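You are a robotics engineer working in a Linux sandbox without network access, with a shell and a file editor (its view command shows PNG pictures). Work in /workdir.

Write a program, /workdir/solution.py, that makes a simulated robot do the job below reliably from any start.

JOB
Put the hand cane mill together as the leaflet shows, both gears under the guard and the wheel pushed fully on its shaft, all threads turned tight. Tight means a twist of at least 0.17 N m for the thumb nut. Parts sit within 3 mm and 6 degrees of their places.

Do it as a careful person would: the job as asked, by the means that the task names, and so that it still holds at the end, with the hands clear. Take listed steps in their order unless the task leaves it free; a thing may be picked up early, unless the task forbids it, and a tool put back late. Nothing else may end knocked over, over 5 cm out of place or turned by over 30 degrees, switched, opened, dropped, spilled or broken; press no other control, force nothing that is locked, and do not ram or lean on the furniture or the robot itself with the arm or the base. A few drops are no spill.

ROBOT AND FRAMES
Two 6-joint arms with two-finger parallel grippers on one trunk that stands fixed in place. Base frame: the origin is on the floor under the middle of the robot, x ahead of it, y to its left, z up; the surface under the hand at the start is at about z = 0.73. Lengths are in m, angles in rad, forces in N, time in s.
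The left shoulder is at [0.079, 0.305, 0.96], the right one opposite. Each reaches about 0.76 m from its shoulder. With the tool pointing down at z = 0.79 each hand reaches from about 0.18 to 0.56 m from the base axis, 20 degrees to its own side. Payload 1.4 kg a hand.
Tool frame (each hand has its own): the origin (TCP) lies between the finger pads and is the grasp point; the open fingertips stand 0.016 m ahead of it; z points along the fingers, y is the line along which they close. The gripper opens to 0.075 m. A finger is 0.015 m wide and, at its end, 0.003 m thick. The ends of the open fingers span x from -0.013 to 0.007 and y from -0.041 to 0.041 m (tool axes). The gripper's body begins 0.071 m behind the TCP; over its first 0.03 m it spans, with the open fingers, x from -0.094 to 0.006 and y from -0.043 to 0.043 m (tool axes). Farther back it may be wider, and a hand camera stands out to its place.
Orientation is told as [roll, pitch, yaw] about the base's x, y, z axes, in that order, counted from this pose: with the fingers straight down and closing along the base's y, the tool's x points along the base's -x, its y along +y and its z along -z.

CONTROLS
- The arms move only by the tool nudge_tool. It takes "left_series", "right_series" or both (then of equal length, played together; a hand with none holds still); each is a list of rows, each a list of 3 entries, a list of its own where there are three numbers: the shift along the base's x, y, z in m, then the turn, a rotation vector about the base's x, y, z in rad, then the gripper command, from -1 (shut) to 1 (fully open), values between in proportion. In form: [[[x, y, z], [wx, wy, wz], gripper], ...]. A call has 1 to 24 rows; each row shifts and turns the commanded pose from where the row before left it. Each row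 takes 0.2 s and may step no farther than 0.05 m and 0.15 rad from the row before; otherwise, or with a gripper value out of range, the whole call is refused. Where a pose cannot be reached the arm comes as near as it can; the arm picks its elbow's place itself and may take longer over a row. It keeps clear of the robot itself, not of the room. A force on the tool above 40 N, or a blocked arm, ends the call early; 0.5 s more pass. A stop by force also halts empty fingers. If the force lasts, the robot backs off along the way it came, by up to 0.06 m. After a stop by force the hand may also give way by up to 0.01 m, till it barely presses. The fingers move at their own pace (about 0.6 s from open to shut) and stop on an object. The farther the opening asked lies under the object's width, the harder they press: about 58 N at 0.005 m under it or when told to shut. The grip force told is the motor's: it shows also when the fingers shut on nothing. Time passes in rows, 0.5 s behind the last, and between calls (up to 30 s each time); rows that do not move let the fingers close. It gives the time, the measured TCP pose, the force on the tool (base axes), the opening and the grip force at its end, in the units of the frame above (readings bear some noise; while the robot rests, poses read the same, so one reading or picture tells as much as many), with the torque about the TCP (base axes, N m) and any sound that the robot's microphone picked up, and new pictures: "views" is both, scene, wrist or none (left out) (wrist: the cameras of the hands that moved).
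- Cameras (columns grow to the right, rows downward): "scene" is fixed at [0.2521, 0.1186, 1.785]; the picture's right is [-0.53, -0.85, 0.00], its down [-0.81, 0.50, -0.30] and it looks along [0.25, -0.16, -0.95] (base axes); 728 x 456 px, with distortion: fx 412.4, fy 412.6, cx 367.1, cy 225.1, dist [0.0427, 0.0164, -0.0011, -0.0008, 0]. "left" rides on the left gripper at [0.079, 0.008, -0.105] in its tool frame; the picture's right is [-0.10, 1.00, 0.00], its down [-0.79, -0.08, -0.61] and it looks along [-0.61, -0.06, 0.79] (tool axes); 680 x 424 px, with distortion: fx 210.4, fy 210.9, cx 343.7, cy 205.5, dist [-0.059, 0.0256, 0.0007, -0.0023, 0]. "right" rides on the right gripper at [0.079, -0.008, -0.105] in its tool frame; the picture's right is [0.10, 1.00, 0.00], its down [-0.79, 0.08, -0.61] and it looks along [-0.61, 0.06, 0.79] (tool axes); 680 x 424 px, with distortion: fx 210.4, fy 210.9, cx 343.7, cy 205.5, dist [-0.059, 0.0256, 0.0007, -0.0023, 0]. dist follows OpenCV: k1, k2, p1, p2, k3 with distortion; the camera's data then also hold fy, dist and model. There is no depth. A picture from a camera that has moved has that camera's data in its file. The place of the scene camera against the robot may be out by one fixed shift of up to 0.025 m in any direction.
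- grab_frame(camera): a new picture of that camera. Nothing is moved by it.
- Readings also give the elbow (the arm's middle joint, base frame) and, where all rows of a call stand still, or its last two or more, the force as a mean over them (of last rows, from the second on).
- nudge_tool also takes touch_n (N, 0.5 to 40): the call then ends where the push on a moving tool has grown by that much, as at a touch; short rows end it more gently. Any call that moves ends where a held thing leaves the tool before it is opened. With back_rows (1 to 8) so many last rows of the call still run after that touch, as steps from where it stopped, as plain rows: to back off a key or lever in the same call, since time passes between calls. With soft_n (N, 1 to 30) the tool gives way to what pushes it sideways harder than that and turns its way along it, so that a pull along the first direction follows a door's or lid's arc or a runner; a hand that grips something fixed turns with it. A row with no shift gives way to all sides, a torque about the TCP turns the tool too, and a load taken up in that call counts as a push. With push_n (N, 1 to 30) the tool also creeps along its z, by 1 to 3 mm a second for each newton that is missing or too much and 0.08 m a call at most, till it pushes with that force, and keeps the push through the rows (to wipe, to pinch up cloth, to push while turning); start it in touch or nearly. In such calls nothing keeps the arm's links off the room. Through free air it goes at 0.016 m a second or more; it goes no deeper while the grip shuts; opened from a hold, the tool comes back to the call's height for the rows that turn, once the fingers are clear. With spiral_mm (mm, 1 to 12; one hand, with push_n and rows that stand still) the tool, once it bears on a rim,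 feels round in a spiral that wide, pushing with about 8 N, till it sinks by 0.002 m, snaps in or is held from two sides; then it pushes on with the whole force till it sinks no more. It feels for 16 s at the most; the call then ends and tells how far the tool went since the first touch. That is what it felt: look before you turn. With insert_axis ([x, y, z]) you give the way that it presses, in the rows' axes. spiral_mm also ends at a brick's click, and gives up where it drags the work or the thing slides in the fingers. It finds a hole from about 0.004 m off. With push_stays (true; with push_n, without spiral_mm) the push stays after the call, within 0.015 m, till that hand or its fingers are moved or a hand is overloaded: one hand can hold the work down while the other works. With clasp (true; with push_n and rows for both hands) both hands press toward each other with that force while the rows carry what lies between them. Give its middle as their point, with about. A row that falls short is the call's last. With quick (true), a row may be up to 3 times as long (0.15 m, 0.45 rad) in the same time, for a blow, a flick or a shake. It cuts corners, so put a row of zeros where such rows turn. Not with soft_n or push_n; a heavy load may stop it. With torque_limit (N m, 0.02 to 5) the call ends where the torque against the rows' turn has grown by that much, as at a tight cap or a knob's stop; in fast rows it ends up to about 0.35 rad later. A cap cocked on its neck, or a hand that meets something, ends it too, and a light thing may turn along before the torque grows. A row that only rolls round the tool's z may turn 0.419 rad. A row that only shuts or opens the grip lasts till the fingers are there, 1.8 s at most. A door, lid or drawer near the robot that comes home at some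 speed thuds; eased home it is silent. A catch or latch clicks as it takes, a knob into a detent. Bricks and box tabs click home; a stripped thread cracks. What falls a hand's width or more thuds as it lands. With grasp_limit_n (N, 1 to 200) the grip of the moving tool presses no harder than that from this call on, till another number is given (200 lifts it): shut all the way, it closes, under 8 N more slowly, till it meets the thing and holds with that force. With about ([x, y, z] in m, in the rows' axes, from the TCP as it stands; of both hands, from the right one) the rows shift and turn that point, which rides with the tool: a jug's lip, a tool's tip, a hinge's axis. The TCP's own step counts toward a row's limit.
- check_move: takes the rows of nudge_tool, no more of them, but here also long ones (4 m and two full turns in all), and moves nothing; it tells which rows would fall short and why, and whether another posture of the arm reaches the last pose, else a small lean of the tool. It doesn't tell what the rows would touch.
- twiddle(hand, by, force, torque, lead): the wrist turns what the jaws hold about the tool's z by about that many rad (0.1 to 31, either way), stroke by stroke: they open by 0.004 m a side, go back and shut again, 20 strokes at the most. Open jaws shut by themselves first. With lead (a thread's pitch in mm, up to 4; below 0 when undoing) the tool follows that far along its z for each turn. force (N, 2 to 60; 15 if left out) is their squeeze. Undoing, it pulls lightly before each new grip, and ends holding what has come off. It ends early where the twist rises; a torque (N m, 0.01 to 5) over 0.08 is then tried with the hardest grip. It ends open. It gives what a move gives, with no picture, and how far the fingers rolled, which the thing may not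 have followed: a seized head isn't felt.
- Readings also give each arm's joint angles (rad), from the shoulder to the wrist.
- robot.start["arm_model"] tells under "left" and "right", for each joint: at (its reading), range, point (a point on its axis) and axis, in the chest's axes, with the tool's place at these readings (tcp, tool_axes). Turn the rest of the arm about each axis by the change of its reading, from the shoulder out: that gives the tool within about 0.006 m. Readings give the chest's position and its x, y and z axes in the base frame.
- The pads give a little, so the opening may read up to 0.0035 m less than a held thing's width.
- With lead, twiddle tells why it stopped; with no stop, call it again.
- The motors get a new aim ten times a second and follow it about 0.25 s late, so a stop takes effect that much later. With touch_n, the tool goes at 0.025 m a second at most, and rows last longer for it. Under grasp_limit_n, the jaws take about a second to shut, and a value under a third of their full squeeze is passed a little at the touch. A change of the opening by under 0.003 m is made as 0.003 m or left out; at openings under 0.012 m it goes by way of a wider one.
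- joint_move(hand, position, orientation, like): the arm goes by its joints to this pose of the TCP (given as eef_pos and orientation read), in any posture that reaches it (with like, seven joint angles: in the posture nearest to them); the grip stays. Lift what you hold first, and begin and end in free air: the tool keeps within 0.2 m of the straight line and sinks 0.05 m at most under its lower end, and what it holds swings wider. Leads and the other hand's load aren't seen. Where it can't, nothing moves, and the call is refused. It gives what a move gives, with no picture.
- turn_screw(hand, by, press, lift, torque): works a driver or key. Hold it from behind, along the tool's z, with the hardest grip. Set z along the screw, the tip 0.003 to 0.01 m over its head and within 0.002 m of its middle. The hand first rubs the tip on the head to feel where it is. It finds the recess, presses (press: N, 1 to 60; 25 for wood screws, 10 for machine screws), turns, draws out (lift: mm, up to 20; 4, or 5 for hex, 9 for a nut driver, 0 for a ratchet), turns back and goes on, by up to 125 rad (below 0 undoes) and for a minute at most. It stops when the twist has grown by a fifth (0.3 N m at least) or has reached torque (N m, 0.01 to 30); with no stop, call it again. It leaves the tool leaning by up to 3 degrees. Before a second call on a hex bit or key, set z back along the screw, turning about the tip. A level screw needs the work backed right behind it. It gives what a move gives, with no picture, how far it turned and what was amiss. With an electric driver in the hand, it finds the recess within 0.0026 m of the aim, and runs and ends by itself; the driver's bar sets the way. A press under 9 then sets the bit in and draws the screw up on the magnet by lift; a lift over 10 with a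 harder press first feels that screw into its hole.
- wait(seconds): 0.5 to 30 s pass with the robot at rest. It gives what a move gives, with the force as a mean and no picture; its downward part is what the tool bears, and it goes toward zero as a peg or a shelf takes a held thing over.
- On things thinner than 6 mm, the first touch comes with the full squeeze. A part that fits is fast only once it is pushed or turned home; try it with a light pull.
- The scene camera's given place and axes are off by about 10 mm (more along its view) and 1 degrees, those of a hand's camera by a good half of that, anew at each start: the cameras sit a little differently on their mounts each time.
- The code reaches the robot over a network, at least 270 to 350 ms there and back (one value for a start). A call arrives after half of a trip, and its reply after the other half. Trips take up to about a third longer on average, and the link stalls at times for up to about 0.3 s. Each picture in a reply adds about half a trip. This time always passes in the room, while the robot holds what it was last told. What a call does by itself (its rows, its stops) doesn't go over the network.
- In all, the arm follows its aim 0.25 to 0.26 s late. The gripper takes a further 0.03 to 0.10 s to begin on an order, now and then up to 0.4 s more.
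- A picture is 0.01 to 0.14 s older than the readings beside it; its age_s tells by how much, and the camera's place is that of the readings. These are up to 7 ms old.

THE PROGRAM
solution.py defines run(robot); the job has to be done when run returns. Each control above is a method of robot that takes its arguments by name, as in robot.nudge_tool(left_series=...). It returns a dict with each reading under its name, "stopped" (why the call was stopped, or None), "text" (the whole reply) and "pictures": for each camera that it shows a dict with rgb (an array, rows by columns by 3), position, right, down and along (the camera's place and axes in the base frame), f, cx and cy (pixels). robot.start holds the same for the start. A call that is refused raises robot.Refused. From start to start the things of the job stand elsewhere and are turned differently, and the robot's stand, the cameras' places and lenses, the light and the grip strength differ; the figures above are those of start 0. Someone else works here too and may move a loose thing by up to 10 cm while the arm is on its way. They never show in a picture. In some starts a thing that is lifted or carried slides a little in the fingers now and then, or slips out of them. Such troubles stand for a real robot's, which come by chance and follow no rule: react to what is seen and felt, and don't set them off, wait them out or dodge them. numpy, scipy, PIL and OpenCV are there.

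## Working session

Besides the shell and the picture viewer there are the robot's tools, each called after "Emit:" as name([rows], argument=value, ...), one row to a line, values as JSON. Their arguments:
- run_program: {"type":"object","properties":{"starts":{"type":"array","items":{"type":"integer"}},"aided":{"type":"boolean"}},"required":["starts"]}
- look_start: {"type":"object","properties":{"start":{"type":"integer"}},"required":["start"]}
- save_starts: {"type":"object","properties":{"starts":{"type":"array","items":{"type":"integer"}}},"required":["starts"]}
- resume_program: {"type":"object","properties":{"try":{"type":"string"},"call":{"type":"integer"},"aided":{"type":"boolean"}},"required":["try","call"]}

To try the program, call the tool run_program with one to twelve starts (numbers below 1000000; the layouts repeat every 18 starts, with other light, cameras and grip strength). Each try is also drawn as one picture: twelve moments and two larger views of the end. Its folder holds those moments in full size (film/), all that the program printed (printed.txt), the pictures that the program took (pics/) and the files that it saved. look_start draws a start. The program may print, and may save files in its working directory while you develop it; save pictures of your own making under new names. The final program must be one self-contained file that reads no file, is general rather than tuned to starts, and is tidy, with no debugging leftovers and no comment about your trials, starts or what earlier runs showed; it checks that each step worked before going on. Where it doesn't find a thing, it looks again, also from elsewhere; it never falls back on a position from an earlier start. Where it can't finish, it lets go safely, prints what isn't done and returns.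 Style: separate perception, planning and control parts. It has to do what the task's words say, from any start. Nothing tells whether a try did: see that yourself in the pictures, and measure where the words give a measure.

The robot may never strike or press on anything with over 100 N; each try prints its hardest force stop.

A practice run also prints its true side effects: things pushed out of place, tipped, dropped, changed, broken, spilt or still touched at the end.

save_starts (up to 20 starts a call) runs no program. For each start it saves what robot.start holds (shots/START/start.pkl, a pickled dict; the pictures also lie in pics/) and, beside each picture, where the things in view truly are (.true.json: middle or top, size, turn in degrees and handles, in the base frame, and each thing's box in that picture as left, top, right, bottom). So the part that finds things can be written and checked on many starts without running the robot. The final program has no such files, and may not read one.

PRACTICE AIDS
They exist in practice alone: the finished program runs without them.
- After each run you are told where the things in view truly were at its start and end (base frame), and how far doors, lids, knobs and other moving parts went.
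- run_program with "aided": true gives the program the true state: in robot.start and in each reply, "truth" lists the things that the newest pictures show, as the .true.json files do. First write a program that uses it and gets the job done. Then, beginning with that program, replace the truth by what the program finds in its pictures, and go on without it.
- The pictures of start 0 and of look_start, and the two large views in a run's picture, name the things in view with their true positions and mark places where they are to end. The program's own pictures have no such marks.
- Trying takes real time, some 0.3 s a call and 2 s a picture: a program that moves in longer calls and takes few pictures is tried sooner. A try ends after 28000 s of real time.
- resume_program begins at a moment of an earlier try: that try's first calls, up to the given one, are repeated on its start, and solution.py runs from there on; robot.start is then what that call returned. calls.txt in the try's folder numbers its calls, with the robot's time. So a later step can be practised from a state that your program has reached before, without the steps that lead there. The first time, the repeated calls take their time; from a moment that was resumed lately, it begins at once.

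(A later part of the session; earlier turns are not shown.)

```bash
cd /workdir && cp -r src old/src_047drag && cp old/src_044/*.py src/ && grep -n "centred = " src/j_job.py && diff old/src_047drag/j_job.py src/j_job.py; cat dev/build.py | head -30
```

```text
25:        centred = off.aside < 2.1 * MM or norm(off.shift[:2] * (0.3, 1)) < 1.3 * MM
25c25
<         centred = off.aside < 2.0 * MM or norm(off.shift[:2] * (0.3, 1)) < 1.15 * MM
---
>         centred = off.aside < 2.1 * MM or norm(off.shift[:2] * (0.3, 1)) < 1.3 * MM
142a143
>             yield slanted_leg(self.arms, space, body.kind, lift)
145,149d145
<         if leg is None and middle_of(body)[0] > 0.62 and misgivings.drags < 3:
<             misgivings.drags += 1
<             if self.drag_nearer(body):
<                 return []
<         leg = leg or slanted_leg(self.arms, space, body.kind, lift)
import sys,glob
s=''.join(open(f).read() for f in sorted(glob.glob('/workdir/src/*.py')))
for f in sys.argv[1:]: s+='\n\n'+open(f).read()
s=s.replace('import itertools\n','import os;os.environ["OMP_NUM_THREADS"]="1";os.environ["OPENBLAS_NUM_THREADS"]="1"\nimport itertools\n',1) if len(sys.argv)>1 else s
compile(s,'solution.py','exec');open('/workdir/solution.py','w').write(s);print(s.count('\n'),'lines')
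```

```bash
cd /workdir && cat src/j_job.py
```

```text
# ======================================================================================
# The job
# ======================================================================================
Deviation = namedtuple('Deviation', 'rest shift short aside turn')


def deviation(frame, body, seat):
    """How a part differs from the nearest like pose of its seat, in the frame's axes."""
    kind, T = body.kind, inv(frame.pose) @ body.pose
    rests, spin = seat.pose @ kind.twins, Z if kind is WHEEL else kind.spin
    rest = rests[np.argmax(np.einsum('kij,ij->k', rests[:, :3, :3], T[:3, :3]))]
    if spin is not None:
        rest = pose(rest[:3, 3], aligning(T[:3, :3] @ spin, rest[:3, :3] @ spin) @ T[:3, :3])
    shift = apply(T, kind.shape.middle) - apply(rest, kind.shape.middle)
    out = unit(np.array(seat.lead[-1], float)) if seat.depth else Z
    turn = norm(rotvec(rest[:3, :3].T @ T[:3, :3]))
    return Deviation(rest, shift, shift @ out, norm(shift - shift @ out * out), turn)


def is_home(kind, off):
    """Whether a part is home. A seat guides a part that is fully in, but for the pan, which has play all round."""
    if kind is PAN:
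        centred = off.aside < 2.1 * MM or norm(off.shift[:2] * (0.3, 1)) < 1.3 * MM
        return off.short < 1.6 * MM and off.turn < 3 * DEG and centred
    return -5 * MM < off.short < 1.9 * MM and off.aside < 3.8 * MM and off.turn < 5 * DEG


def is_in_way(body, shape, way):
    """Whether a thing of that shape would run into the body somewhere along the way."""
    points = apply(body.pose, body.kind.shape.skin(6))
    gaps = space_around(shape).gap(apply(inv(way), points))
    return gaps.min() < min(gaps[0], 4 * MM) - MM or gaps[-1] < MM


class Job(Worker):
    """Goes through the leaflet, step by step."""

    def __init__(self, robot):
        super().__init__(robot)
        self.vain_searches, self.last_trouble = Counter(), ''

    def choose(self, seat):
        """The spare part that best suits a seat: the right way up, and on the seat's side."""
        world = self.world
        side = np.sign((world.frame.pose[:3, :3] @ seat.pose[:3, 3])[1])
        spare = [body for body in world.parts if body.kind is seat.kind and not body.seat]
        return max(spare, key=lambda body: body.pose[2, 2] * seat.pose[2, 2] + side * body.pose[1, 3] - 9 * body.lost)

    def goals(self, seat, twins):
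        """The ways into a seat. The wheel's hole has to line up with the flats of its shaft."""
        rests = self.world.shaft.local @ ON_SHAFT if seat.kind is WHEEL else seat.pose @ twins
        return seat_goals(seat, self.world.frame.pose, rests)

    def spots(self, body, count=10):
        return Ground(free_space(self.world, skip=[body]), self.world.trays).spots(body.kind.shape.radius, count)

    def find_strays(self):
        """Looks for whatever has gone from its place, so that the hands keep clear of it."""
        self.get_free()
        if self.world.frame.lost:
            self.locate_frame()
        for body in self.world.parts:
            if body.lost and self.vain_searches[body] < 2 and not any(arm.load for arm in self.arms):
                self.vain_searches[body] += 1
                self.locate(body)
                del self.vain_searches[body]

    def recover(self, trouble):
        """Notes what has slipped out of the hands."""
        if str(trouble) != self.last_trouble:
            print(f'Trying again: {trouble}.')
        self.last_trouble = str(trouble)
        for arm in self.arms:
            if arm.emptied:
                arm.load.lost = True
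                self.world.release(arm.load)
                self.look(arm.side)

    def empty_hands(self):
        for arm in self.arms:
            if arm.load:
                self.deliver(arm)

    def clear_way(self, mover, way):
        """Sets aside a loose part that lies in the way of another thing. Tells whether it has moved one."""
        world, swept = self.world, [(mover.kind.shape, T) for T in way]
        for body in world.parts:
            if body is mover or body.seat or body.lost or not is_in_way(body, mover.kind.shape, way):
                continue
            kind, space = body.kind, free_space(world, skip=[body])
            goals = table_goals(kind, Ground(space.plus(swept), world.trays).spots(kind.shape.radius + 0.035, 10))
            lift = lifting_way(space, kind.shape, body.pose, [])
            leg = goals and Router(self.arms, space, kind, lift, goals, [], Misgivings(kind)).first_leg()
            if leg:
                self.pick(body, leg, lift)
                self.deliver(leg.arm, None, [leg.goal] + goals)
                return True
        return False

    def place_frame(self):
        """Stands the frame where the hands reach all round it."""
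        world, frame, tried = self.world, self.world.frame, []
        for attempt in range(14):
            try:
                self.get_free()
                self.empty_hands()
                self.find_strays()
                space = free_space(world, skip=[frame])
                floor = Ground(space, world.trays)
                site = work_site(floor, self.arms, frame.pose)
                step = step_between(frame.pose, site)
                if max(norm(step[:2]) / 0.011, abs(step[5]) / (4 * DEG)) < max(attempt / 3.5, 1):
                    return
                path = frame_path(floor, frame.pose, site)
                if attempt < 6 and self.clear_way(frame, path):
                    continue
                legs = carrying_legs(self.arms, space, path, tried)
                if legs is None:
                    raise Trouble('the hands cannot carry the frame')
                tried += legs
                self.carry_frame(legs)
                tried.clear()
            except Trouble as trouble:
                self.recover(trouble)
        raise Trouble('the frame could not be stood in front of the robot')

    def fetch(self, body, seat, misgivings):
        """Picks a part up with the first grasp of its best route to the seat, and gives the goals of that leg."""
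        if seat.kind is WHEEL:
            self.read_shaft()
        frame, space = self.world.frame, free_space(self.world, skip=[body])
        leads, shift = np.array(seat.lead) * MM, deviation(frame, body, seat).shift
        leads = leads[norm(leads) > norm(shift) + 5 * MM] - shift
        lift = lifting_way(space, body.kind.shape, body.pose, leads @ frame.pose[:3, :3].T)

        def legs():
            ways_in, few = self.goals(seat, SAME[None]), self.spots(body)
            ways_up = righting_goals(NUT, body.pose, few) if body.kind is NUT else []
            for goals, spots in ((ways_up, few), (ways_in, few), (ways_in, self.spots(body, 36))):
                yield goals and Router(self.arms, space, body.kind, lift, goals, spots, misgivings).first_leg()
            yield slanted_leg(self.arms, space, body.kind, lift)

        leg = next(filter(None, legs()), None)
        if leg is None:
            body.lost = True
            raise Trouble(f'there is no way to bring the {body.kind.name} to its seat')
        misgivings.add(leg.grasp)
        self.pick(body, leg, lift)
        misgivings.moved()
        return [leg.goal] if leg.goal else []

    def deliver(self, arm, seat=None, planned=()):
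        """Takes the held part to the planned goal or, if the grasp has changed too much, to the next best."""
        body, kind, width = arm.load, arm.load.kind, arm.tool.opening + PAD_GIVE
        space, grasp = free_space(self.world, arm.tool), inv(body.local)

        def choices():
            if planned and not body.lost:
                yield kind, planned
                yield kind, self.goals(seat, kind.twins) if seat else []
            if not body.lost:
                yield kind, table_goals(kind, self.spots(body))
            yield None, hanging_goals(kind, body.local, width, self.spots(body))

        for obstacle, goals in choices():
            goal = reachable_goal(arm, space, obstacle, goals, grasp, width)
            if goal:
                return self.set_down(arm, goal) if goal.rest is None else self.insert(arm, seat, goal)
        raise Trouble(f'there is no place to put the {kind.name} down')

    def examine(self, body, seat):
        """How a part that has been put in sits. What looks wrong from the hand is looked at from elsewhere too."""
        shifts = {body: [scatter(1.5, 2), scatter((1, 1, 7), 2, body.local[:3, :3]), scatter(6, 8)]}
        arm = min(self.arms, key=lambda arm: norm((arm.tool.pose - body.pose)[:3, 3]))
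        fits, used, offs = self.look(arm.side, shifts), [unit(middle_of(body) - apply(arm.tool.pose, EYE))], []
        while True:
            found = fits.get(body, NO_FIT)
            if credible(found) and found.count > 30:
                offs.append(deviation(self.world.frame, body, seat))
                if is_home(body.kind, offs[-1]) or len(offs) > 1 or offs[-1].aside > 12 * MM or body.kind is NUT:
                    return offs[-1]
            if len(used) > 3:
                break
            try:
                fits, ray = self.inspect(middle_of(body), 0.08, used, shifts)
            except Trouble:
                break
            used.append(ray)
        if not offs:
            body.lost = True
            raise Trouble(f'the {body.kind.name} is not in its seat')
        return offs[-1]

    def finish(self, body, seat):
        """Brings a part that has been put in fully home, if a push or a twist can. Tells whether it is home."""
        for attempt in range(5):
            off = self.examine(body, seat)
            place = apply(body.local, body.kind.shape.middle)
            if body.kind is NUT:
                return off.aside < 4 * MM and off.short < 12 * MM and off.turn < 20 * DEG and self.tighten(body, seat)
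            if is_home(body.kind, off):
                return True
            if body.kind is PAN and off.turn < 15 * DEG and abs(off.shift[0]) < 8 * MM and attempt < 4:
                side = np.sign(off.shift[1])
                distance = abs(off.shift[1]) + (attempt > 0 and off.short > 1.6 * MM) * MM
                self.push(body, distance, place + (0, side * 49 * MM, 3 * MM), -side * Y, X, (0.04, 0.02))
            elif body.kind in (HALF, DOUBLE) and off.aside < 4 * MM and off.turn < 8 * DEG and attempt < 2:
                self.push(body, off.short + MM, place + body.kind.shape.high[2] * Z - 3 * MM * Z, -Z, Y, (0.017,))
            else:
                break
        return False

    def install(self, seat):
        """Works at one step of the leaflet till its part is home."""
        world, body, planned, misgivings = self.world, self.choose(seat), [], Misgivings(seat.kind)
        del self.vain_searches[body]
        for _ in range(32):
            try:
                self.find_strays()
                arm = next((arm for arm in self.arms if arm.load), None)
                if arm:
                    goals, planned = planned, []
                    self.deliver(arm, seat, goals)
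                    continue
                if body.lost:
                    body = self.choose(seat)
                if body.lost:
                    break
                if body.parent is world.frame and self.finish(body, seat):
                    world.constrain(world.frame, body, deviation(world.frame, body, seat).rest, scatter(1.0, 1.0))
                    body.seat = seat
                    return
                if not self.clear_way(body, seat_goals(seat, world.frame.pose, [seat.pose])[0].way):
                    planned = self.fetch(body, seat, misgivings)
            except Trouble as trouble:
                self.recover(trouble)
        raise Trouble(f'the {body.kind.name} could not be put in')

    def review(self):
        """Looks once more at the parts that nothing holds, and puts right what has shifted."""
        for body in self.world.parts:
            if body.kind in (CHUTE, GUARD, WHEEL):
                seat, body.seat = body.seat, None
                self.install(seat)

    def assemble(self):
        self.survey()
        self.place_frame()
        for seat in LEAFLET:
            self.install(seat)
        self.review()

    def stand_down(self):
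        """Puts down what the hands hold, and takes them clear."""
        for _ in range(6):
            try:
                self.get_free()
                self.empty_hands()
                return self.use(None)
            except (Trouble, Halt) as trouble:
                self.recover(trouble)
        for arm in self.arms:
            if arm.load and arm.tool.pose[2, 3] < TABLE + 0.06:
                arm.open(FULL_OPENING)

    def undone(self):
        return [seat.kind.name for seat in LEAFLET if not any(body.seat is seat for body in self.world.parts)]


def run(robot):
    job = Job(robot)
    try:
        job.assemble()
    except (Trouble, Halt) as trouble:
        print(f'Giving up: {trouble}.')
    finally:
        job.stand_down()
    print(f'Not put in: {", ".join(job.undone())}.' if job.undone() else 'The mill is put together.')
```

```bash
cd /workdir && sed -i 's/centred = off.aside < 2.1 \* MM or norm(off.shift\[:2\] \* (0.3, 1)) < 1.3 \* MM/centred = off.aside < 2.0 * MM or norm(off.shift[:2] * (0.3, 1)) < 1.15 * MM/' src/j_job.py && python dev/build.py && python dev/lint.py | tail -15; awk 'length>120' solution.py; python -c "import solution; print('ok')"; diff old/solution_044.py solution.py; grep -nE "open\(|truth|pickle|os\.environ|imwrite" solution.py | head; cp solution.py old/solution_048.py; cp -r src old/src_048
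```

```text
3135 lines
unused local pad in __init__
unused local depth in __init__
unused local eyes in blindness
unused local lead in seat_goals
unused local span in seat_goals
unused local tippy in table_goals
unused local heights in hanging_goals
unused local studs in work_site
unused local goal in carrying_legs
unused local ends in pushing_pose
unused local time in glide_together
unused local view in _turn_frame_right
unused: []
unknown attrs: {'STIFFNESS', 'JOINTS', 'LEG_COST', 'DEVIATIONS', 'LEAST_REACH', 'MOST_TRIM', 'CELL', 'CORNER'}
long lines: 0 of 3135
ok
2880c2880
<         centred = off.aside < 2.1 * MM or norm(off.shift[:2] * (0.3, 1)) < 1.3 * MM
---
>         centred = off.aside < 2.0 * MM or norm(off.shift[:2] * (0.3, 1)) < 1.15 * MM
2325:    def open(self, width, squeeze=200):
2384:                    arm.open(FULL_OPENING)
2389:                arm.open(FULL_OPENING)
2524:        arm.open(opening)
2537:            arm.open(0)
2540:                arm.open(opening)
2551:        arm.open(opening)
2774:        arm.open(opening)
2816:        arm.open(0.04)
2830:                    arm.open(0, squeeze=14)
```

Emit:
run_program(starts=[182,185,186,188,189,191,192,194,195,197], aided=false)

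```text
start 182: the program ran to its end; ended at 2696 s after 1342 calls; force stops 0; side effects: none; picture: runs/048_start182/film.png
truly, at the start (base frame, m): cane mill frame middle [0.56, -0.112, 0.809], turned -168.0 degrees; juice pan middle [0.635, 0.305, 0.746], turned -90.0 degrees; half bearing middle [0.533, 0.056, 0.742], turned 81.0 degrees; double bearing middle [0.442, 0.205, 0.759], turned -90.0 degrees; half bearing middle [0.442, 0.27, 0.748], turned -90.0 degrees; half bearing middle [0.428, -0.306, 0.748], turned -88.0 degrees; double bearing middle [0.43, -0.371, 0.759], turned -88.0 degrees; half bearing middle [0.432, -0.436, 0.748], turned -88.0 degrees; short roller middle [0.521, 0.286, 0.767], turned 180.0 degrees; long roller middle [0.509, -0.396, 0.767], turned -178.0 degrees; gear guard middle [0.65, 0.168, 0.808], turned -90.0 degrees; mill top plate middle [0.626, -0.485, 0.747], turned 2.0 degrees; hand wheel middle [0.627, -0.342, 0.765], turned 62.0 degrees; feed chute middle [0.526, 0.142, 0.775], turned -90.0 degrees; thumb nut middle [0.442, 0.335, 0.749], turned -90.0 degrees; thumb nut middle [0.434, -0.501, 0.749], turned -88.0 degrees
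truly, at the end (base frame, m): cane mill frame middle [0.344, -0.047, 0.809], turned -41.0 degrees; juice pan middle [0.345, -0.049, 0.756], turned 139.0 degrees; half bearing middle [0.304, -0.012, 0.784], turned -41.0 degrees; double bearing middle [0.304, -0.012, 0.819], turned -41.0 degrees; half bearing middle [0.384, -0.082, 0.784], turned -41.0 degrees; double bearing middle [0.384, -0.082, 0.819], turned -41.0 degrees; half bearing middle [0.384, -0.082, 0.854], turned -41.0 degrees; short roller middle [0.339, -0.042, 0.796], turned -130.0 degrees; long roller middle [0.349, -0.051, 0.842], turned 49.0 degrees; gear guard middle [0.286, 0.004, 0.818], turned -41.0 degrees; mill top plate middle [0.344, -0.047, 0.878], turned -41.0 degrees; hand wheel middle [0.417, -0.109, 0.841], turned -131.0 degrees; feed chute middle [0.304, -0.093, 0.785], turned -41.0 degrees; thumb nut middle [0.288, -0.03, 0.888], turned 108.0 degrees; thumb nut middle [0.4, -0.064, 0.888], turned 178.0 degrees; tea cup middle [0.43, 0.658, 0.771], turned 176.0 degrees
The mill is put together.

start 185: the program ran to its end; ended at 2823 s after 1495 calls; force stops 0; side effects: none; picture: runs/048_start185/film.png
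truly, at the start (base frame, m): cane mill frame middle [0.545, 0.01, 0.809], turned 163.0 degrees; juice pan middle [0.635, 0.405, 0.746], turned -90.0 degrees; half bearing middle [0.458, 0.161, 0.742], turned -43.0 degrees; double bearing middle [0.442, 0.305, 0.759], turned -90.0 degrees; half bearing middle [0.442, 0.37, 0.748], turned -90.0 degrees; half bearing middle [0.442, -0.168, 0.748], turned -91.0 degrees; double bearing middle [0.441, -0.233, 0.759], turned -91.0 degrees; half bearing middle [0.439, -0.298, 0.748], turned -91.0 degrees; short roller middle [0.521, 0.386, 0.767], turned 180.0 degrees; long roller middle [0.519, -0.262, 0.767], turned 179.0 degrees; gear guard middle [0.65, 0.268, 0.808], turned -90.0 degrees; mill top plate middle [0.631, -0.357, 0.747], turned -1.0 degrees; hand wheel middle [0.639, -0.215, 0.765], turned 59.0 degrees; feed chute middle [0.59, 0.186, 0.749], turned 105.0 degrees; thumb nut middle [0.442, 0.435, 0.749], turned -90.0 degrees; thumb nut middle [0.437, -0.363, 0.749], turned -91.0 degrees
truly, at the end (base frame, m): cane mill frame middle [0.346, 0.091, 0.809], turned -44.0 degrees; juice pan middle [0.346, 0.091, 0.756], turned 136.0 degrees; half bearing middle [0.307, 0.129, 0.784], turned 135.0 degrees; double bearing middle [0.308, 0.129, 0.819], turned 136.0 degrees; half bearing middle [0.308, 0.129, 0.854], turned -44.0 degrees; double bearing middle [0.384, 0.054, 0.819], turned -44.0 degrees; short roller middle [0.341, 0.097, 0.796], turned 46.0 degrees; long roller middle [0.351, 0.087, 0.842], turned -134.0 degrees; gear guard middle [0.29, 0.145, 0.818], turned -44.0 degrees; mill top plate middle [0.346, 0.092, 0.878], turned 136.0 degrees; hand wheel middle [0.415, 0.025, 0.842], turned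 46.0 degrees; feed chute middle [0.303, 0.048, 0.785], turned -44.0 degrees; thumb nut middle [0.291, 0.111, 0.888], turned -72.0 degrees; thumb nut middle [0.4, 0.071, 0.888], turned -123.0 degrees; first mill tray middle [0.555, 0.34, 0.749], turned -90.0 degrees; second mill tray middle [0.553, -0.271, 0.749], turned -91.0 degrees
truly, parts that move: table chilli sauce bottle flip cap turns from 0 (shut) to 150 (open) degrees: -0 at the start, -0 to -0 on the way, -0 at the end
Trying again: a move ended early (stopped in row 6 (right hand): the held thing left the tool; the commanded pose is now the measured one).
The mill is put together.

start 186: the program ran to its end; ended at 2935 s after 1489 calls; force stops 0; side effects: none; picture: runs/048_start186/film.png
truly, at the start (base frame, m): cane mill frame middle [0.502, -0.082, 0.809], turned 107.0 degrees; juice pan middle [0.672, 0.314, 0.746], turned -95.0 degrees; half bearing middle [0.565, 0.072, 0.742], turned -82.0 degrees; double bearing middle [0.47, 0.233, 0.759], turned -95.0 degrees; half bearing middle [0.477, 0.298, 0.748], turned -95.0 degrees; half bearing middle [0.465, -0.311, 0.748], turned -84.0 degrees; double bearing middle [0.472, -0.375, 0.759], turned -84.0 degrees; half bearing middle [0.479, -0.44, 0.748], turned -84.0 degrees; short roller middle [0.557, 0.306, 0.767], turned 175.0 degrees; long roller middle [0.553, -0.394, 0.767], turned -174.0 degrees; gear guard middle [0.674, 0.177, 0.808], turned -95.0 degrees; mill top plate middle [0.677, -0.474, 0.747], turned 6.0 degrees; hand wheel middle [0.666, -0.331, 0.765], turned 66.0 degrees; feed chute middle [0.729, -0.019, 0.743], turned -60.0 degrees; thumb nut middle [0.483, 0.362, 0.749], turned -95.0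 degrees; thumb nut middle [0.486, -0.504, 0.749], turned -84.0 degrees
truly, at the end (base frame, m): cane mill frame middle [0.346, -0.045, 0.809], turned -41.0 degrees; juice pan middle [0.347, -0.044, 0.756], turned -41.0 degrees; half bearing middle [0.386, -0.08, 0.784], turned -41.0 degrees; half bearing middle [0.386, -0.08, 0.854], turned -41.0 degrees; short roller middle [0.341, -0.041, 0.796], turned -131.0 degrees; long roller middle [0.351, -0.049, 0.842], turned -131.0 degrees; gear guard middle [0.288, 0.006, 0.818], turned -41.0 degrees; mill top plate middle [0.346, -0.045, 0.878], turned -41.0 degrees; hand wheel middle [0.419, -0.107, 0.842], turned 52.0 degrees; feed chute middle [0.306, -0.091, 0.785], turned -41.0 degrees; thumb nut middle [0.29, -0.028, 0.888], turned -177.0 degrees; thumb nut middle [0.402, -0.062, 0.888], turned -60.0 degrees; tea cup middle [0.48, 0.658, 0.771], turned 176.0 degrees; tea cup middle [0.428, 0.71, 0.771], turned 145.0 degrees; second mill tray middle [0.588, -0.398, 0.749], turned -84.0 degrees; tea tray middle [0.48, 0.71, 0.752], turned -180.0 degrees
truly, parts that move: table chilli sauce bottle flip cap turns from 0 (shut) to 150 (open) degrees: -0 at the start, -0 to -0 on the way, -0 at the end
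The mill is put together.

start 188: the program ran to its end; ended at 2416 s after 1278 calls; force stops 0; side effects: none; picture: runs/048_start188/film.png
truly, at the start (base frame, m): cane mill frame middle [0.591, -0.054, 0.809], turned -23.0 degrees; juice pan middle [0.67, 0.37, 0.746], turned -78.0 degrees; half bearing middle [0.488, 0.094, 0.742], turned -83.0 degrees; double bearing middle [0.501, 0.232, 0.759], turned -78.0 degrees; half bearing middle [0.488, 0.295, 0.748], turned -78.0 degrees; half bearing middle [0.483, -0.248, 0.748], turned -89.0 degrees; double bearing middle [0.484, -0.313, 0.759], turned -89.0 degrees; half bearing middle [0.485, -0.378, 0.748], turned -89.0 degrees; short roller middle [0.562, 0.327, 0.767], turned -168.0 degrees; long roller middle [0.563, -0.339, 0.767], turned -179.0 degrees; gear guard middle [0.712, 0.24, 0.808], turned -78.0 degrees; mill top plate middle [0.679, -0.43, 0.747], turned 1.0 degrees; hand wheel middle [0.681, -0.287, 0.765], turned 61.0 degrees; feed chute middle [0.639, 0.156, 0.751], turned 70.0 degrees; thumb nut middle [0.474, 0.359, 0.749], turned -78.0 degrees; thumb nut middle [0.486, -0.443, 0.749], turned -89.0 degrees
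truly, at the end (base frame, m): cane mill frame middle [0.343, -0.043, 0.809], turned -42.0 degrees; juice pan middle [0.343, -0.043, 0.756], turned 138.0 degrees; half bearing middle [0.383, -0.079, 0.784], turned -42.0 degrees; half bearing middle [0.383, -0.078, 0.854], turned -41.0 degrees; short roller middle [0.337, -0.039, 0.796], turned -131.0 degrees; long roller middle [0.348, -0.047, 0.842], turned -131.0 degrees; gear guard middle [0.286, 0.008, 0.818], turned -41.0 degrees; mill top plate middle [0.343, -0.044, 0.878], turned -42.0 degrees; hand wheel middle [0.415, -0.106, 0.842], turned 49.0 degrees; feed chute middle [0.303, -0.089, 0.785], turned -42.0 degrees; thumb nut middle [0.288, -0.026, 0.888], turned -166.0 degrees; thumb nut middle [0.399, -0.061, 0.888], turned -139.0 degrees; tea cup middle [0.48, 0.708, 0.771], turned 176.0 degrees; second mill tray middle [0.597, -0.346, 0.749], turned -89.0 degrees; tea cup middle [0.428, 0.76, 0.771], turned 145.0 degrees; first mill tray middle [0.605, 0.29, 0.749], turned -78.0 degrees
The mill is put together.

start 189: the program ran to its end; ended at 2447 s after 1322 calls; force stops 0; side effects: none; picture: runs/048_start189/film.png
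truly, at the start (base frame, m): cane mill frame middle [0.534, 0.034, 0.809], turned -120.0 degrees; juice pan middle [0.635, 0.405, 0.746], turned -90.0 degrees; half bearing middle [0.456, 0.236, 0.748], turned 19.0 degrees; double bearing middle [0.442, 0.305, 0.759], turned -90.0 degrees; half bearing middle [0.442, 0.37, 0.748], turned -90.0 degrees; half bearing middle [0.442, -0.168, 0.748], turned -94.0 degrees; double bearing middle [0.437, -0.233, 0.759], turned -94.0 degrees; half bearing middle [0.433, -0.298, 0.748], turned -94.0 degrees; short roller middle [0.521, 0.386, 0.767], turned 180.0 degrees; long roller middle [0.514, -0.266, 0.767], turned 176.0 degrees; gear guard middle [0.65, 0.268, 0.808], turned -90.0 degrees; mill top plate middle [0.622, -0.366, 0.747], turned -4.0 degrees; hand wheel middle [0.636, -0.224, 0.765], turned 56.0 degrees; feed chute middle [0.543, 0.241, 0.749], turned 32.0 degrees; thumb nut middle [0.442, 0.435, 0.749], turned -90.0 degrees; thumb nut middle [0.428, -0.363, 0.749], turned -94.0 degrees
truly, at the end (base frame, m): cane mill frame middle [0.349, 0.083, 0.809], turned -45.0 degrees; juice pan middle [0.348, 0.083, 0.756], turned -45.0 degrees; half bearing middle [0.311, 0.121, 0.784], turned 135.0 degrees; double bearing middle [0.311, 0.121, 0.819], turned 135.0 degrees; half bearing middle [0.311, 0.121, 0.854], turned -45.0 degrees; half bearing middle [0.387, 0.046, 0.784], turned -45.0 degrees; double bearing middle [0.386, 0.046, 0.819], turned -45.0 degrees; short roller middle [0.344, 0.088, 0.796], turned 45.0 degrees; long roller middle [0.354, 0.079, 0.842], turned -135.0 degrees; gear guard middle [0.294, 0.138, 0.818], turned -45.0 degrees; mill top plate middle [0.35, 0.083, 0.878],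 turned 135.0 degrees; hand wheel middle [0.417, 0.016, 0.842], turned 45.0 degrees; feed chute middle [0.306, 0.04, 0.785], turned -45.0 degrees; thumb nut middle [0.294, 0.104, 0.888], turned 27.0 degrees; thumb nut middle [0.403, 0.063, 0.888], turned -124.0 degrees; first mill tray middle [0.555, 0.34, 0.749], turned -90.0 degrees
The mill is put together.

start 191: the program ran to its end; ended at 2507 s after 1314 calls; force stops 0; side effects: none; picture: runs/048_start191/film.png
truly, at the start (base frame, m): cane mill frame middle [0.489, 0.087, 0.809], turned 117.0 degrees; juice pan middle [0.688, 0.455, 0.746], turned -89.0 degrees; half bearing middle [0.519, 0.283, 0.748], turned 9.0 degrees; double bearing middle [0.498, 0.351, 0.759], turned -89.0 degrees; half bearing middle [0.496, 0.416, 0.748], turned -89.0 degrees; half bearing middle [0.479, -0.129, 0.748], turned -91.0 degrees; double bearing middle [0.478, -0.194, 0.759], turned -91.0 degrees; half bearing middle [0.477, -0.259, 0.748], turned -91.0 degrees; short roller middle [0.575, 0.433, 0.767], turned -179.0 degrees; long roller middle [0.557, -0.223, 0.767], turned 179.0 degrees; gear guard middle [0.707, 0.319, 0.808], turned -89.0 degrees; mill top plate middle [0.669, -0.317, 0.747], turned -1.0 degrees; hand wheel middle [0.677, -0.174, 0.765], turned 59.0 degrees; feed chute middle [0.671, 0.211, 0.749], turned 62.0 degrees; thumb nut middle [0.495, 0.481, 0.749], turned -89.0 degrees; thumb nut middle [0.476, -0.324, 0.749], turned -91.0 degrees
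truly, at the end (base frame, m): cane mill frame middle [0.346, 0.088, 0.809], turned -41.0 degrees; juice pan middle [0.345, 0.09, 0.756], turned -41.0 degrees; half bearing middle [0.306, 0.123, 0.784], turned 140.0 degrees; double bearing middle [0.306, 0.123, 0.819], turned -41.0 degrees; half bearing middle [0.306, 0.124, 0.854], turned -41.0 degrees; double bearing middle [0.387, 0.054, 0.819], turned -41.0 degrees; short roller middle [0.341, 0.093, 0.796], turned 50.0 degrees; gear guard middle [0.288, 0.138, 0.818], turned -41.0 degrees; mill top plate middle [0.347, 0.088, 0.878], turned 139.0 degrees; hand wheel middle [0.419, 0.027, 0.842], turned 49.0 degrees; feed chute middle [0.307, 0.042, 0.785], turned -41.0 degrees; thumb nut middle [0.291, 0.105, 0.888], turned 0.0 degrees; thumb nut middle [0.402, 0.072, 0.888], turned 117.0 degrees; first mill tray middle [0.61, 0.388, 0.749], turned -89.0 degrees; second mill tray middle [0.591, -0.231, 0.749], turned -91.0 degrees
The mill is put together.

start 192: the program ran to its end; ended at 2773 s after 1400 calls; force stops 0; side effects: none; picture: runs/048_start192/film.png
truly, at the start (base frame, m): cane mill frame middle [0.505, 0.08, 0.809], turned 88.0 degrees; juice pan middle [0.662, 0.502, 0.746], turned -90.0 degrees; half bearing middle [0.515, 0.226, 0.742], turned 114.0 degrees; double bearing middle [0.47, 0.402, 0.759], turned -90.0 degrees; half bearing middle [0.469, 0.467, 0.748], turned -90.0 degrees; half bearing middle [0.487, -0.154, 0.748], turned -87.0 degrees; double bearing middle [0.49, -0.219, 0.759], turned -87.0 degrees; half bearing middle [0.494, -0.284, 0.748], turned -87.0 degrees; short roller middle [0.548, 0.483, 0.767], turned -180.0 degrees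; long roller middle [0.57, -0.243, 0.767], turned -177.0 degrees; gear guard middle [0.678, 0.366, 0.808], turned -90.0 degrees; mill top plate middle [0.689, -0.329, 0.747], turned 3.0 degrees; hand wheel middle [0.687, -0.186, 0.765], turned 63.0 degrees; feed chute middle [0.721, 0.094, 0.743], turned -118.0 degrees; thumb nut middle [0.469, 0.532, 0.749], turned -90.0 degrees; thumb nut middle [0.497, -0.349, 0.749], turned -87.0 degrees
truly, at the end (base frame, m): cane mill frame middle [0.348, 0.092, 0.809], turned -41.0 degrees; juice pan middle [0.346, 0.093, 0.756], turned -42.0 degrees; half bearing middle [0.389, 0.057, 0.854], turned -41.0 degrees; long roller middle [0.354, 0.088, 0.842], turned -131.0 degrees; gear guard middle [0.291, 0.143, 0.818], turned -41.0 degrees; mill top plate middle [0.348, 0.092, 0.878], turned 138.0 degrees; hand wheel middle [0.421, 0.03, 0.842], turned 49.0 degrees; feed chute middle [0.308, 0.046, 0.785], turned -41.0 degrees; thumb nut middle [0.293, 0.109, 0.888], turned 1.0 degrees; thumb nut middle [0.404, 0.075, 0.888], turned -75.0 degrees; first mill tray middle [0.583, 0.437, 0.749], turned -90.0 degrees; second mill tray middle [0.605, -0.248, 0.749], turned -87.0 degrees
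Trying again: the thumb nut is not where it was.
The mill is put together.

start 194: the program ran to its end; ended at 2738 s after 1451 calls; force stops 0; side effects: none; picture: runs/048_start194/film.png
truly, at the start (base frame, m): cane mill frame middle [0.503, 0.186, 0.809], turned 8.0 degrees; juice pan middle [0.685, 0.545, 0.746], turned -89.0 degrees; half bearing middle [0.556, 0.351, 0.748], turned 73.0 degrees; double bearing middle [0.493, 0.443, 0.759], turned -89.0 degrees; half bearing middle [0.493, 0.508, 0.748], turned -89.0 degrees; half bearing middle [0.492, -0.04, 0.748], turned -90.0 degrees; double bearing middle [0.492, -0.105, 0.759], turned -90.0 degrees; half bearing middle [0.492, -0.17, 0.748], turned -90.0 degrees; short roller middle [0.571, 0.524, 0.767], turned -179.0 degrees; long roller middle [0.571, -0.132, 0.767], turned -180.0 degrees; gear guard middle [0.702, 0.409, 0.808], turned -89.0 degrees; mill top plate middle [0.685, -0.225, 0.747], turned 0.0 degrees; hand wheel middle [0.69, -0.082, 0.765], turned 60.0 degrees; feed chute middle [0.689, 0.317, 0.749], turned 61.0 degrees; thumb nut middle [0.492, 0.573, 0.749], turned -89.0 degrees; thumb nut middle [0.492, -0.235, 0.749], turned -90.0 degrees
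truly, at the end (base frame, m): cane mill frame middle [0.343, 0.089, 0.809], turned -41.0 degrees; juice pan middle [0.342, 0.091, 0.756], turned -41.0 degrees; half bearing middle [0.303, 0.125, 0.784], turned -41.0 degrees; double bearing middle [0.304, 0.125, 0.819], turned -41.0 degrees; half bearing middle [0.304, 0.125, 0.854], turned 138.0 degrees; double bearing middle [0.383, 0.054, 0.819], turned -42.0 degrees; short roller middle [0.338, 0.094, 0.796], turned -131.0 degrees; long roller middle [0.348, 0.085, 0.842], turned 49.0 degrees; gear guard middle [0.286, 0.14, 0.818], turned -40.0 degrees; mill top plate middle [0.343, 0.09, 0.878], turned 139.0 degrees; hand wheel middle [0.415, 0.026, 0.842], turned -131.0 degrees; feed chute middle [0.303, 0.044, 0.785], turned -41.0 degrees; thumb nut middle [0.288, 0.106, 0.888], turned -179.0 degrees; thumb nut middle [0.399, 0.072, 0.888], turned 134.0 degrees; first mill tray middle [0.606, 0.479, 0.749], turned -89.0 degrees; scrap tray middle [0.039, -0.673, 0.731], turned -88.0 degrees
The mill is put together.

start 195: the program ran to its end; ended at 2611 s after 1358 calls; force stops 0; side effects: none; picture: runs/048_start195/film.png
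truly, at the start (base frame, m): cane mill frame middle [0.516, 0.085, 0.809], turned -148.0 degrees; juice pan middle [0.685, 0.455, 0.746], turned -90.0 degrees; half bearing middle [0.491, 0.283, 0.748], turned 149.0 degrees; double bearing middle [0.492, 0.356, 0.759], turned -90.0 degrees; half bearing middle [0.492, 0.421, 0.748], turned -90.0 degrees; half bearing middle [0.467, -0.167, 0.748], turned -83.0 degrees; double bearing middle [0.475, -0.232, 0.759], turned -83.0 degrees; half bearing middle [0.483, -0.296, 0.748], turned -83.0 degrees; short roller middle [0.571, 0.437, 0.767], turned 180.0 degrees; long roller middle [0.557, -0.249, 0.767], turned -173.0 degrees; gear guard middle [0.7, 0.319, 0.808], turned -90.0 degrees; mill top plate middle [0.681, -0.326, 0.747], turned 7.0 degrees; hand wheel middle [0.668, -0.184, 0.765], turned 67.0 degrees; feed chute middle [0.718, 0.157, 0.743], turned 32.0 degrees; thumb nut middle [0.492, 0.486, 0.749], turned -90.0 degrees; thumb nut middle [0.491, -0.361, 0.749], turned -83.0 degrees
truly, at the end (base frame, m): cane mill frame middle [0.349, 0.094, 0.809], turned -44.0 degrees; juice pan middle [0.349, 0.096, 0.756], turned -45.0 degrees; short roller middle [0.344, 0.1, 0.796], turned -134.0 degrees; gear guard middle [0.294, 0.149, 0.818], turned -44.0 degrees; mill top plate middle [0.349, 0.094, 0.878], turned 136.0 degrees; hand wheel middle [0.418, 0.029, 0.842], turned 46.0 degrees; feed chute middle [0.307, 0.051, 0.785], turned -44.0 degrees; thumb nut middle [0.295, 0.114, 0.888], turned 177.0 degrees; thumb nut middle [0.404, 0.075, 0.888], turned 85.0 degrees; first mill tray middle [0.605, 0.391, 0.749], turned -90.0 degrees; second mill tray middle [0.592, -0.252, 0.749], turned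 -83.0 degrees
The mill is put together.

start 197: the program ran to its end; ended at 2903 s after 1529 calls; force stops 0; side effects: none; picture: runs/048_start197/film.png
truly, at the start (base frame, m): cane mill frame middle [0.513, 0.048, 0.809], turned 179.0 degrees; juice pan middle [0.685, 0.407, 0.746], turned -88.0 degrees; half bearing middle [0.499, 0.234, 0.748], turned -88.0 degrees; double bearing middle [0.496, 0.299, 0.759], turned -88.0 degrees; half bearing middle [0.494, 0.364, 0.748], turned -88.0 degrees; half bearing middle [0.48, -0.18, 0.748], turned -90.0 degrees; double bearing middle [0.479, -0.245, 0.759], turned -90.0 degrees; half bearing middle [0.479, -0.31, 0.748], turned -90.0 degrees; short roller middle [0.572, 0.383, 0.767], turned -178.0 degrees; long roller middle [0.558, -0.273, 0.767], turned 180.0 degrees; gear guard middle [0.706, 0.272, 0.808], turned -88.0 degrees; mill top plate middle [0.671, -0.366, 0.747], turned 0.0 degrees; hand wheel middle [0.677, -0.223, 0.765], turned 60.0 degrees; feed chute middle [0.661, 0.164, 0.743], turned -11.0 degrees; thumb nut middle [0.491, 0.429, 0.749], turned -88.0 degrees; thumb nut middle [0.478, -0.375, 0.749], turned -90.0 degrees
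truly, at the end (base frame, m): cane mill frame middle [0.344, 0.091, 0.809], turned -40.0 degrees; juice pan middle [0.344, 0.091, 0.756], turned 139.0 degrees; half bearing middle [0.304, 0.125, 0.854], turned 140.0 degrees; gear guard middle [0.286, 0.141, 0.818], turned -41.0 degrees; mill top plate middle [0.345, 0.09, 0.878], turned 139.0 degrees; hand wheel middle [0.418, 0.029, 0.842], turned 50.0 degrees; feed chute middle [0.305, 0.044, 0.785], turned -40.0 degrees; thumb nut middle [0.289, 0.107, 0.888], turned -179.0 degrees; thumb nut middle [0.4, 0.074, 0.888], turned -17.0 degrees; second mill tray middle [0.592, -0.281, 0.749], turned -90.0 degrees; first mill tray middle [0.608, 0.339, 0.749], turned -88.0 degrees
The mill is put together.
```

```bash
cd /workdir && cmp solution.py old/solution_048.py && echo same && cat dev/judge.py && head -c 600 tmp/ends045.txt && ls runs/048_start182 && cat tmp/pan.py
```

```text
same
import sys,re,numpy as np
PL={'juice pan':[(0,0,756)],'half bearing':[(s*53.1,0,z) for s in(1,-1) for z in(784,854)],'double bearing':[(53.1,0,819),(-53.1,0,819)],'short roller':[(-6.3,0,796)],'long roller':[(6.5,0,842)],'gear guard':[(-77,0,818)],'mill top plate':[(0,0,878)],'hand wheel':[(96,0,842)],'feed chute':[(0,-61,785)],'thumb nut':[(53.1,24,888),(-53.1,-24,888)]}
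for l in open(sys.argv[1]):
    s,l=l.split(':',1);T=[(n.strip(),np.array(eval(c))*1e3,float(y)) for n,c,y in re.findall(r'([a-z ]+) middle (\[[^]]*\]), turned (\S+)',l)]
    _,c0,y0=T[0];a=np.radians(y0);R=np.array([[np.cos(a),np.sin(a),0],[-np.sin(a),np.cos(a),0],[0,0,1]]);o=[]
    for n,c,y in T[1:]:
        if n not in PL: continue
        p=R@(c-[*c0[:2],0]);d=min((p-q for q in np.array(PL[n],float)),key=np.linalg.norm)
        o.append((np.linalg.norm(d),n,d.round(1),0 if 'nut' in n else abs((y-y0+45)%90-45)))
    w=max(o,key=lambda x:x[0]);print(s,len(o),'parts listed; worst %.1f mm'%w[0],w[1],w[2],'worst turn',max(x[3] for x in o),'wheel',[x[2] for x in o if 'wheel' in x[1]][0])
160: cane mill frame middle [0.345, 0.093, 0.809], turned -41.0 degrees; juice pan middle [0.343, 0.094, 0.756], turned -41.0 degrees; half bearing middle [0.304, 0.128, 0.854], turned 140.0 degrees; double bearing middle [0.385, 0.059, 0.819], turned -40.0 degrees; short roller middle [0.34, 0.098, 0.796], turned 50.0 degrees; gear guard middle [0.286, 0.142, 0.818], turned -40.0 degrees; mill top plate middle [0.345, 0.092, 0.878], turned 139.0 degrees; hand wheel middle [0.418, 0.032, 0.842], turned 50.0 degrees; feed chute middle [0.305, 0.047, 0.785], turned -41.0 degrees; thumb nut middlcalls.txt
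film
film.png
pics
printed.txt
solution.py
exec(open('/workdir/dev/load.py').read())
def data_of(run,n):
    d=json.load(open(f'/workdir/runs/{run}/pics/{n}.json'));d['rgb']=cv2.imread(f'/workdir/runs/{run}/pics/{n}.png')[...,::-1].copy();return d
run=sys.argv[1];F=flat_pose(float(sys.argv[2]),float(sys.argv[3]),TABLE,-41*DEG);lo,hi=int(sys.argv[4]),int(sys.argv[5]);P=F@LEAFLET[0].pose
for f in sorted(glob.glob(f'/workdir/runs/{run}/pics/*t.json'),key=lambda f:int(os.path.basename(f).split('_')[0])):
    n=os.path.basename(f)[:-5];d=json.load(open(f));q=apply(inv(given(d)),P[:3,3])
    if not(lo<=int(n.split('_')[0])<=hi and norm(q)<.3 and unit(q)[2]>.6): continue
    d=data_of(run,n);pic=Picture(d);v=View(pic,given(d),[])
    b=max((fit([v],[(FRAME.shape,SAME)],F,scatter(10,3)) for k in range(2)),key=merit)
    if b.score<.4: continue
    b=fit([v],[(FRAME.shape,SAME)],b.pose,scatter(1,.5));v=View(pic,F@inv(b.pose)@v.camera,[(1,FRAME.shape,F)])
    p=max((fit([v],[(PAN.shape,SAME)],P,scatter((2,4,.3),(.3,.3,1.5))) for k in range(2)),key=merit)
    if p.count: print(n,'frame %.2f pan %.2f %d'%(b.score,p.score,p.count),(inv(P)@p.pose)[:3,3]*1e3,'eye',apply(inv(F),v.camera[:3,3]),flush=True)
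```

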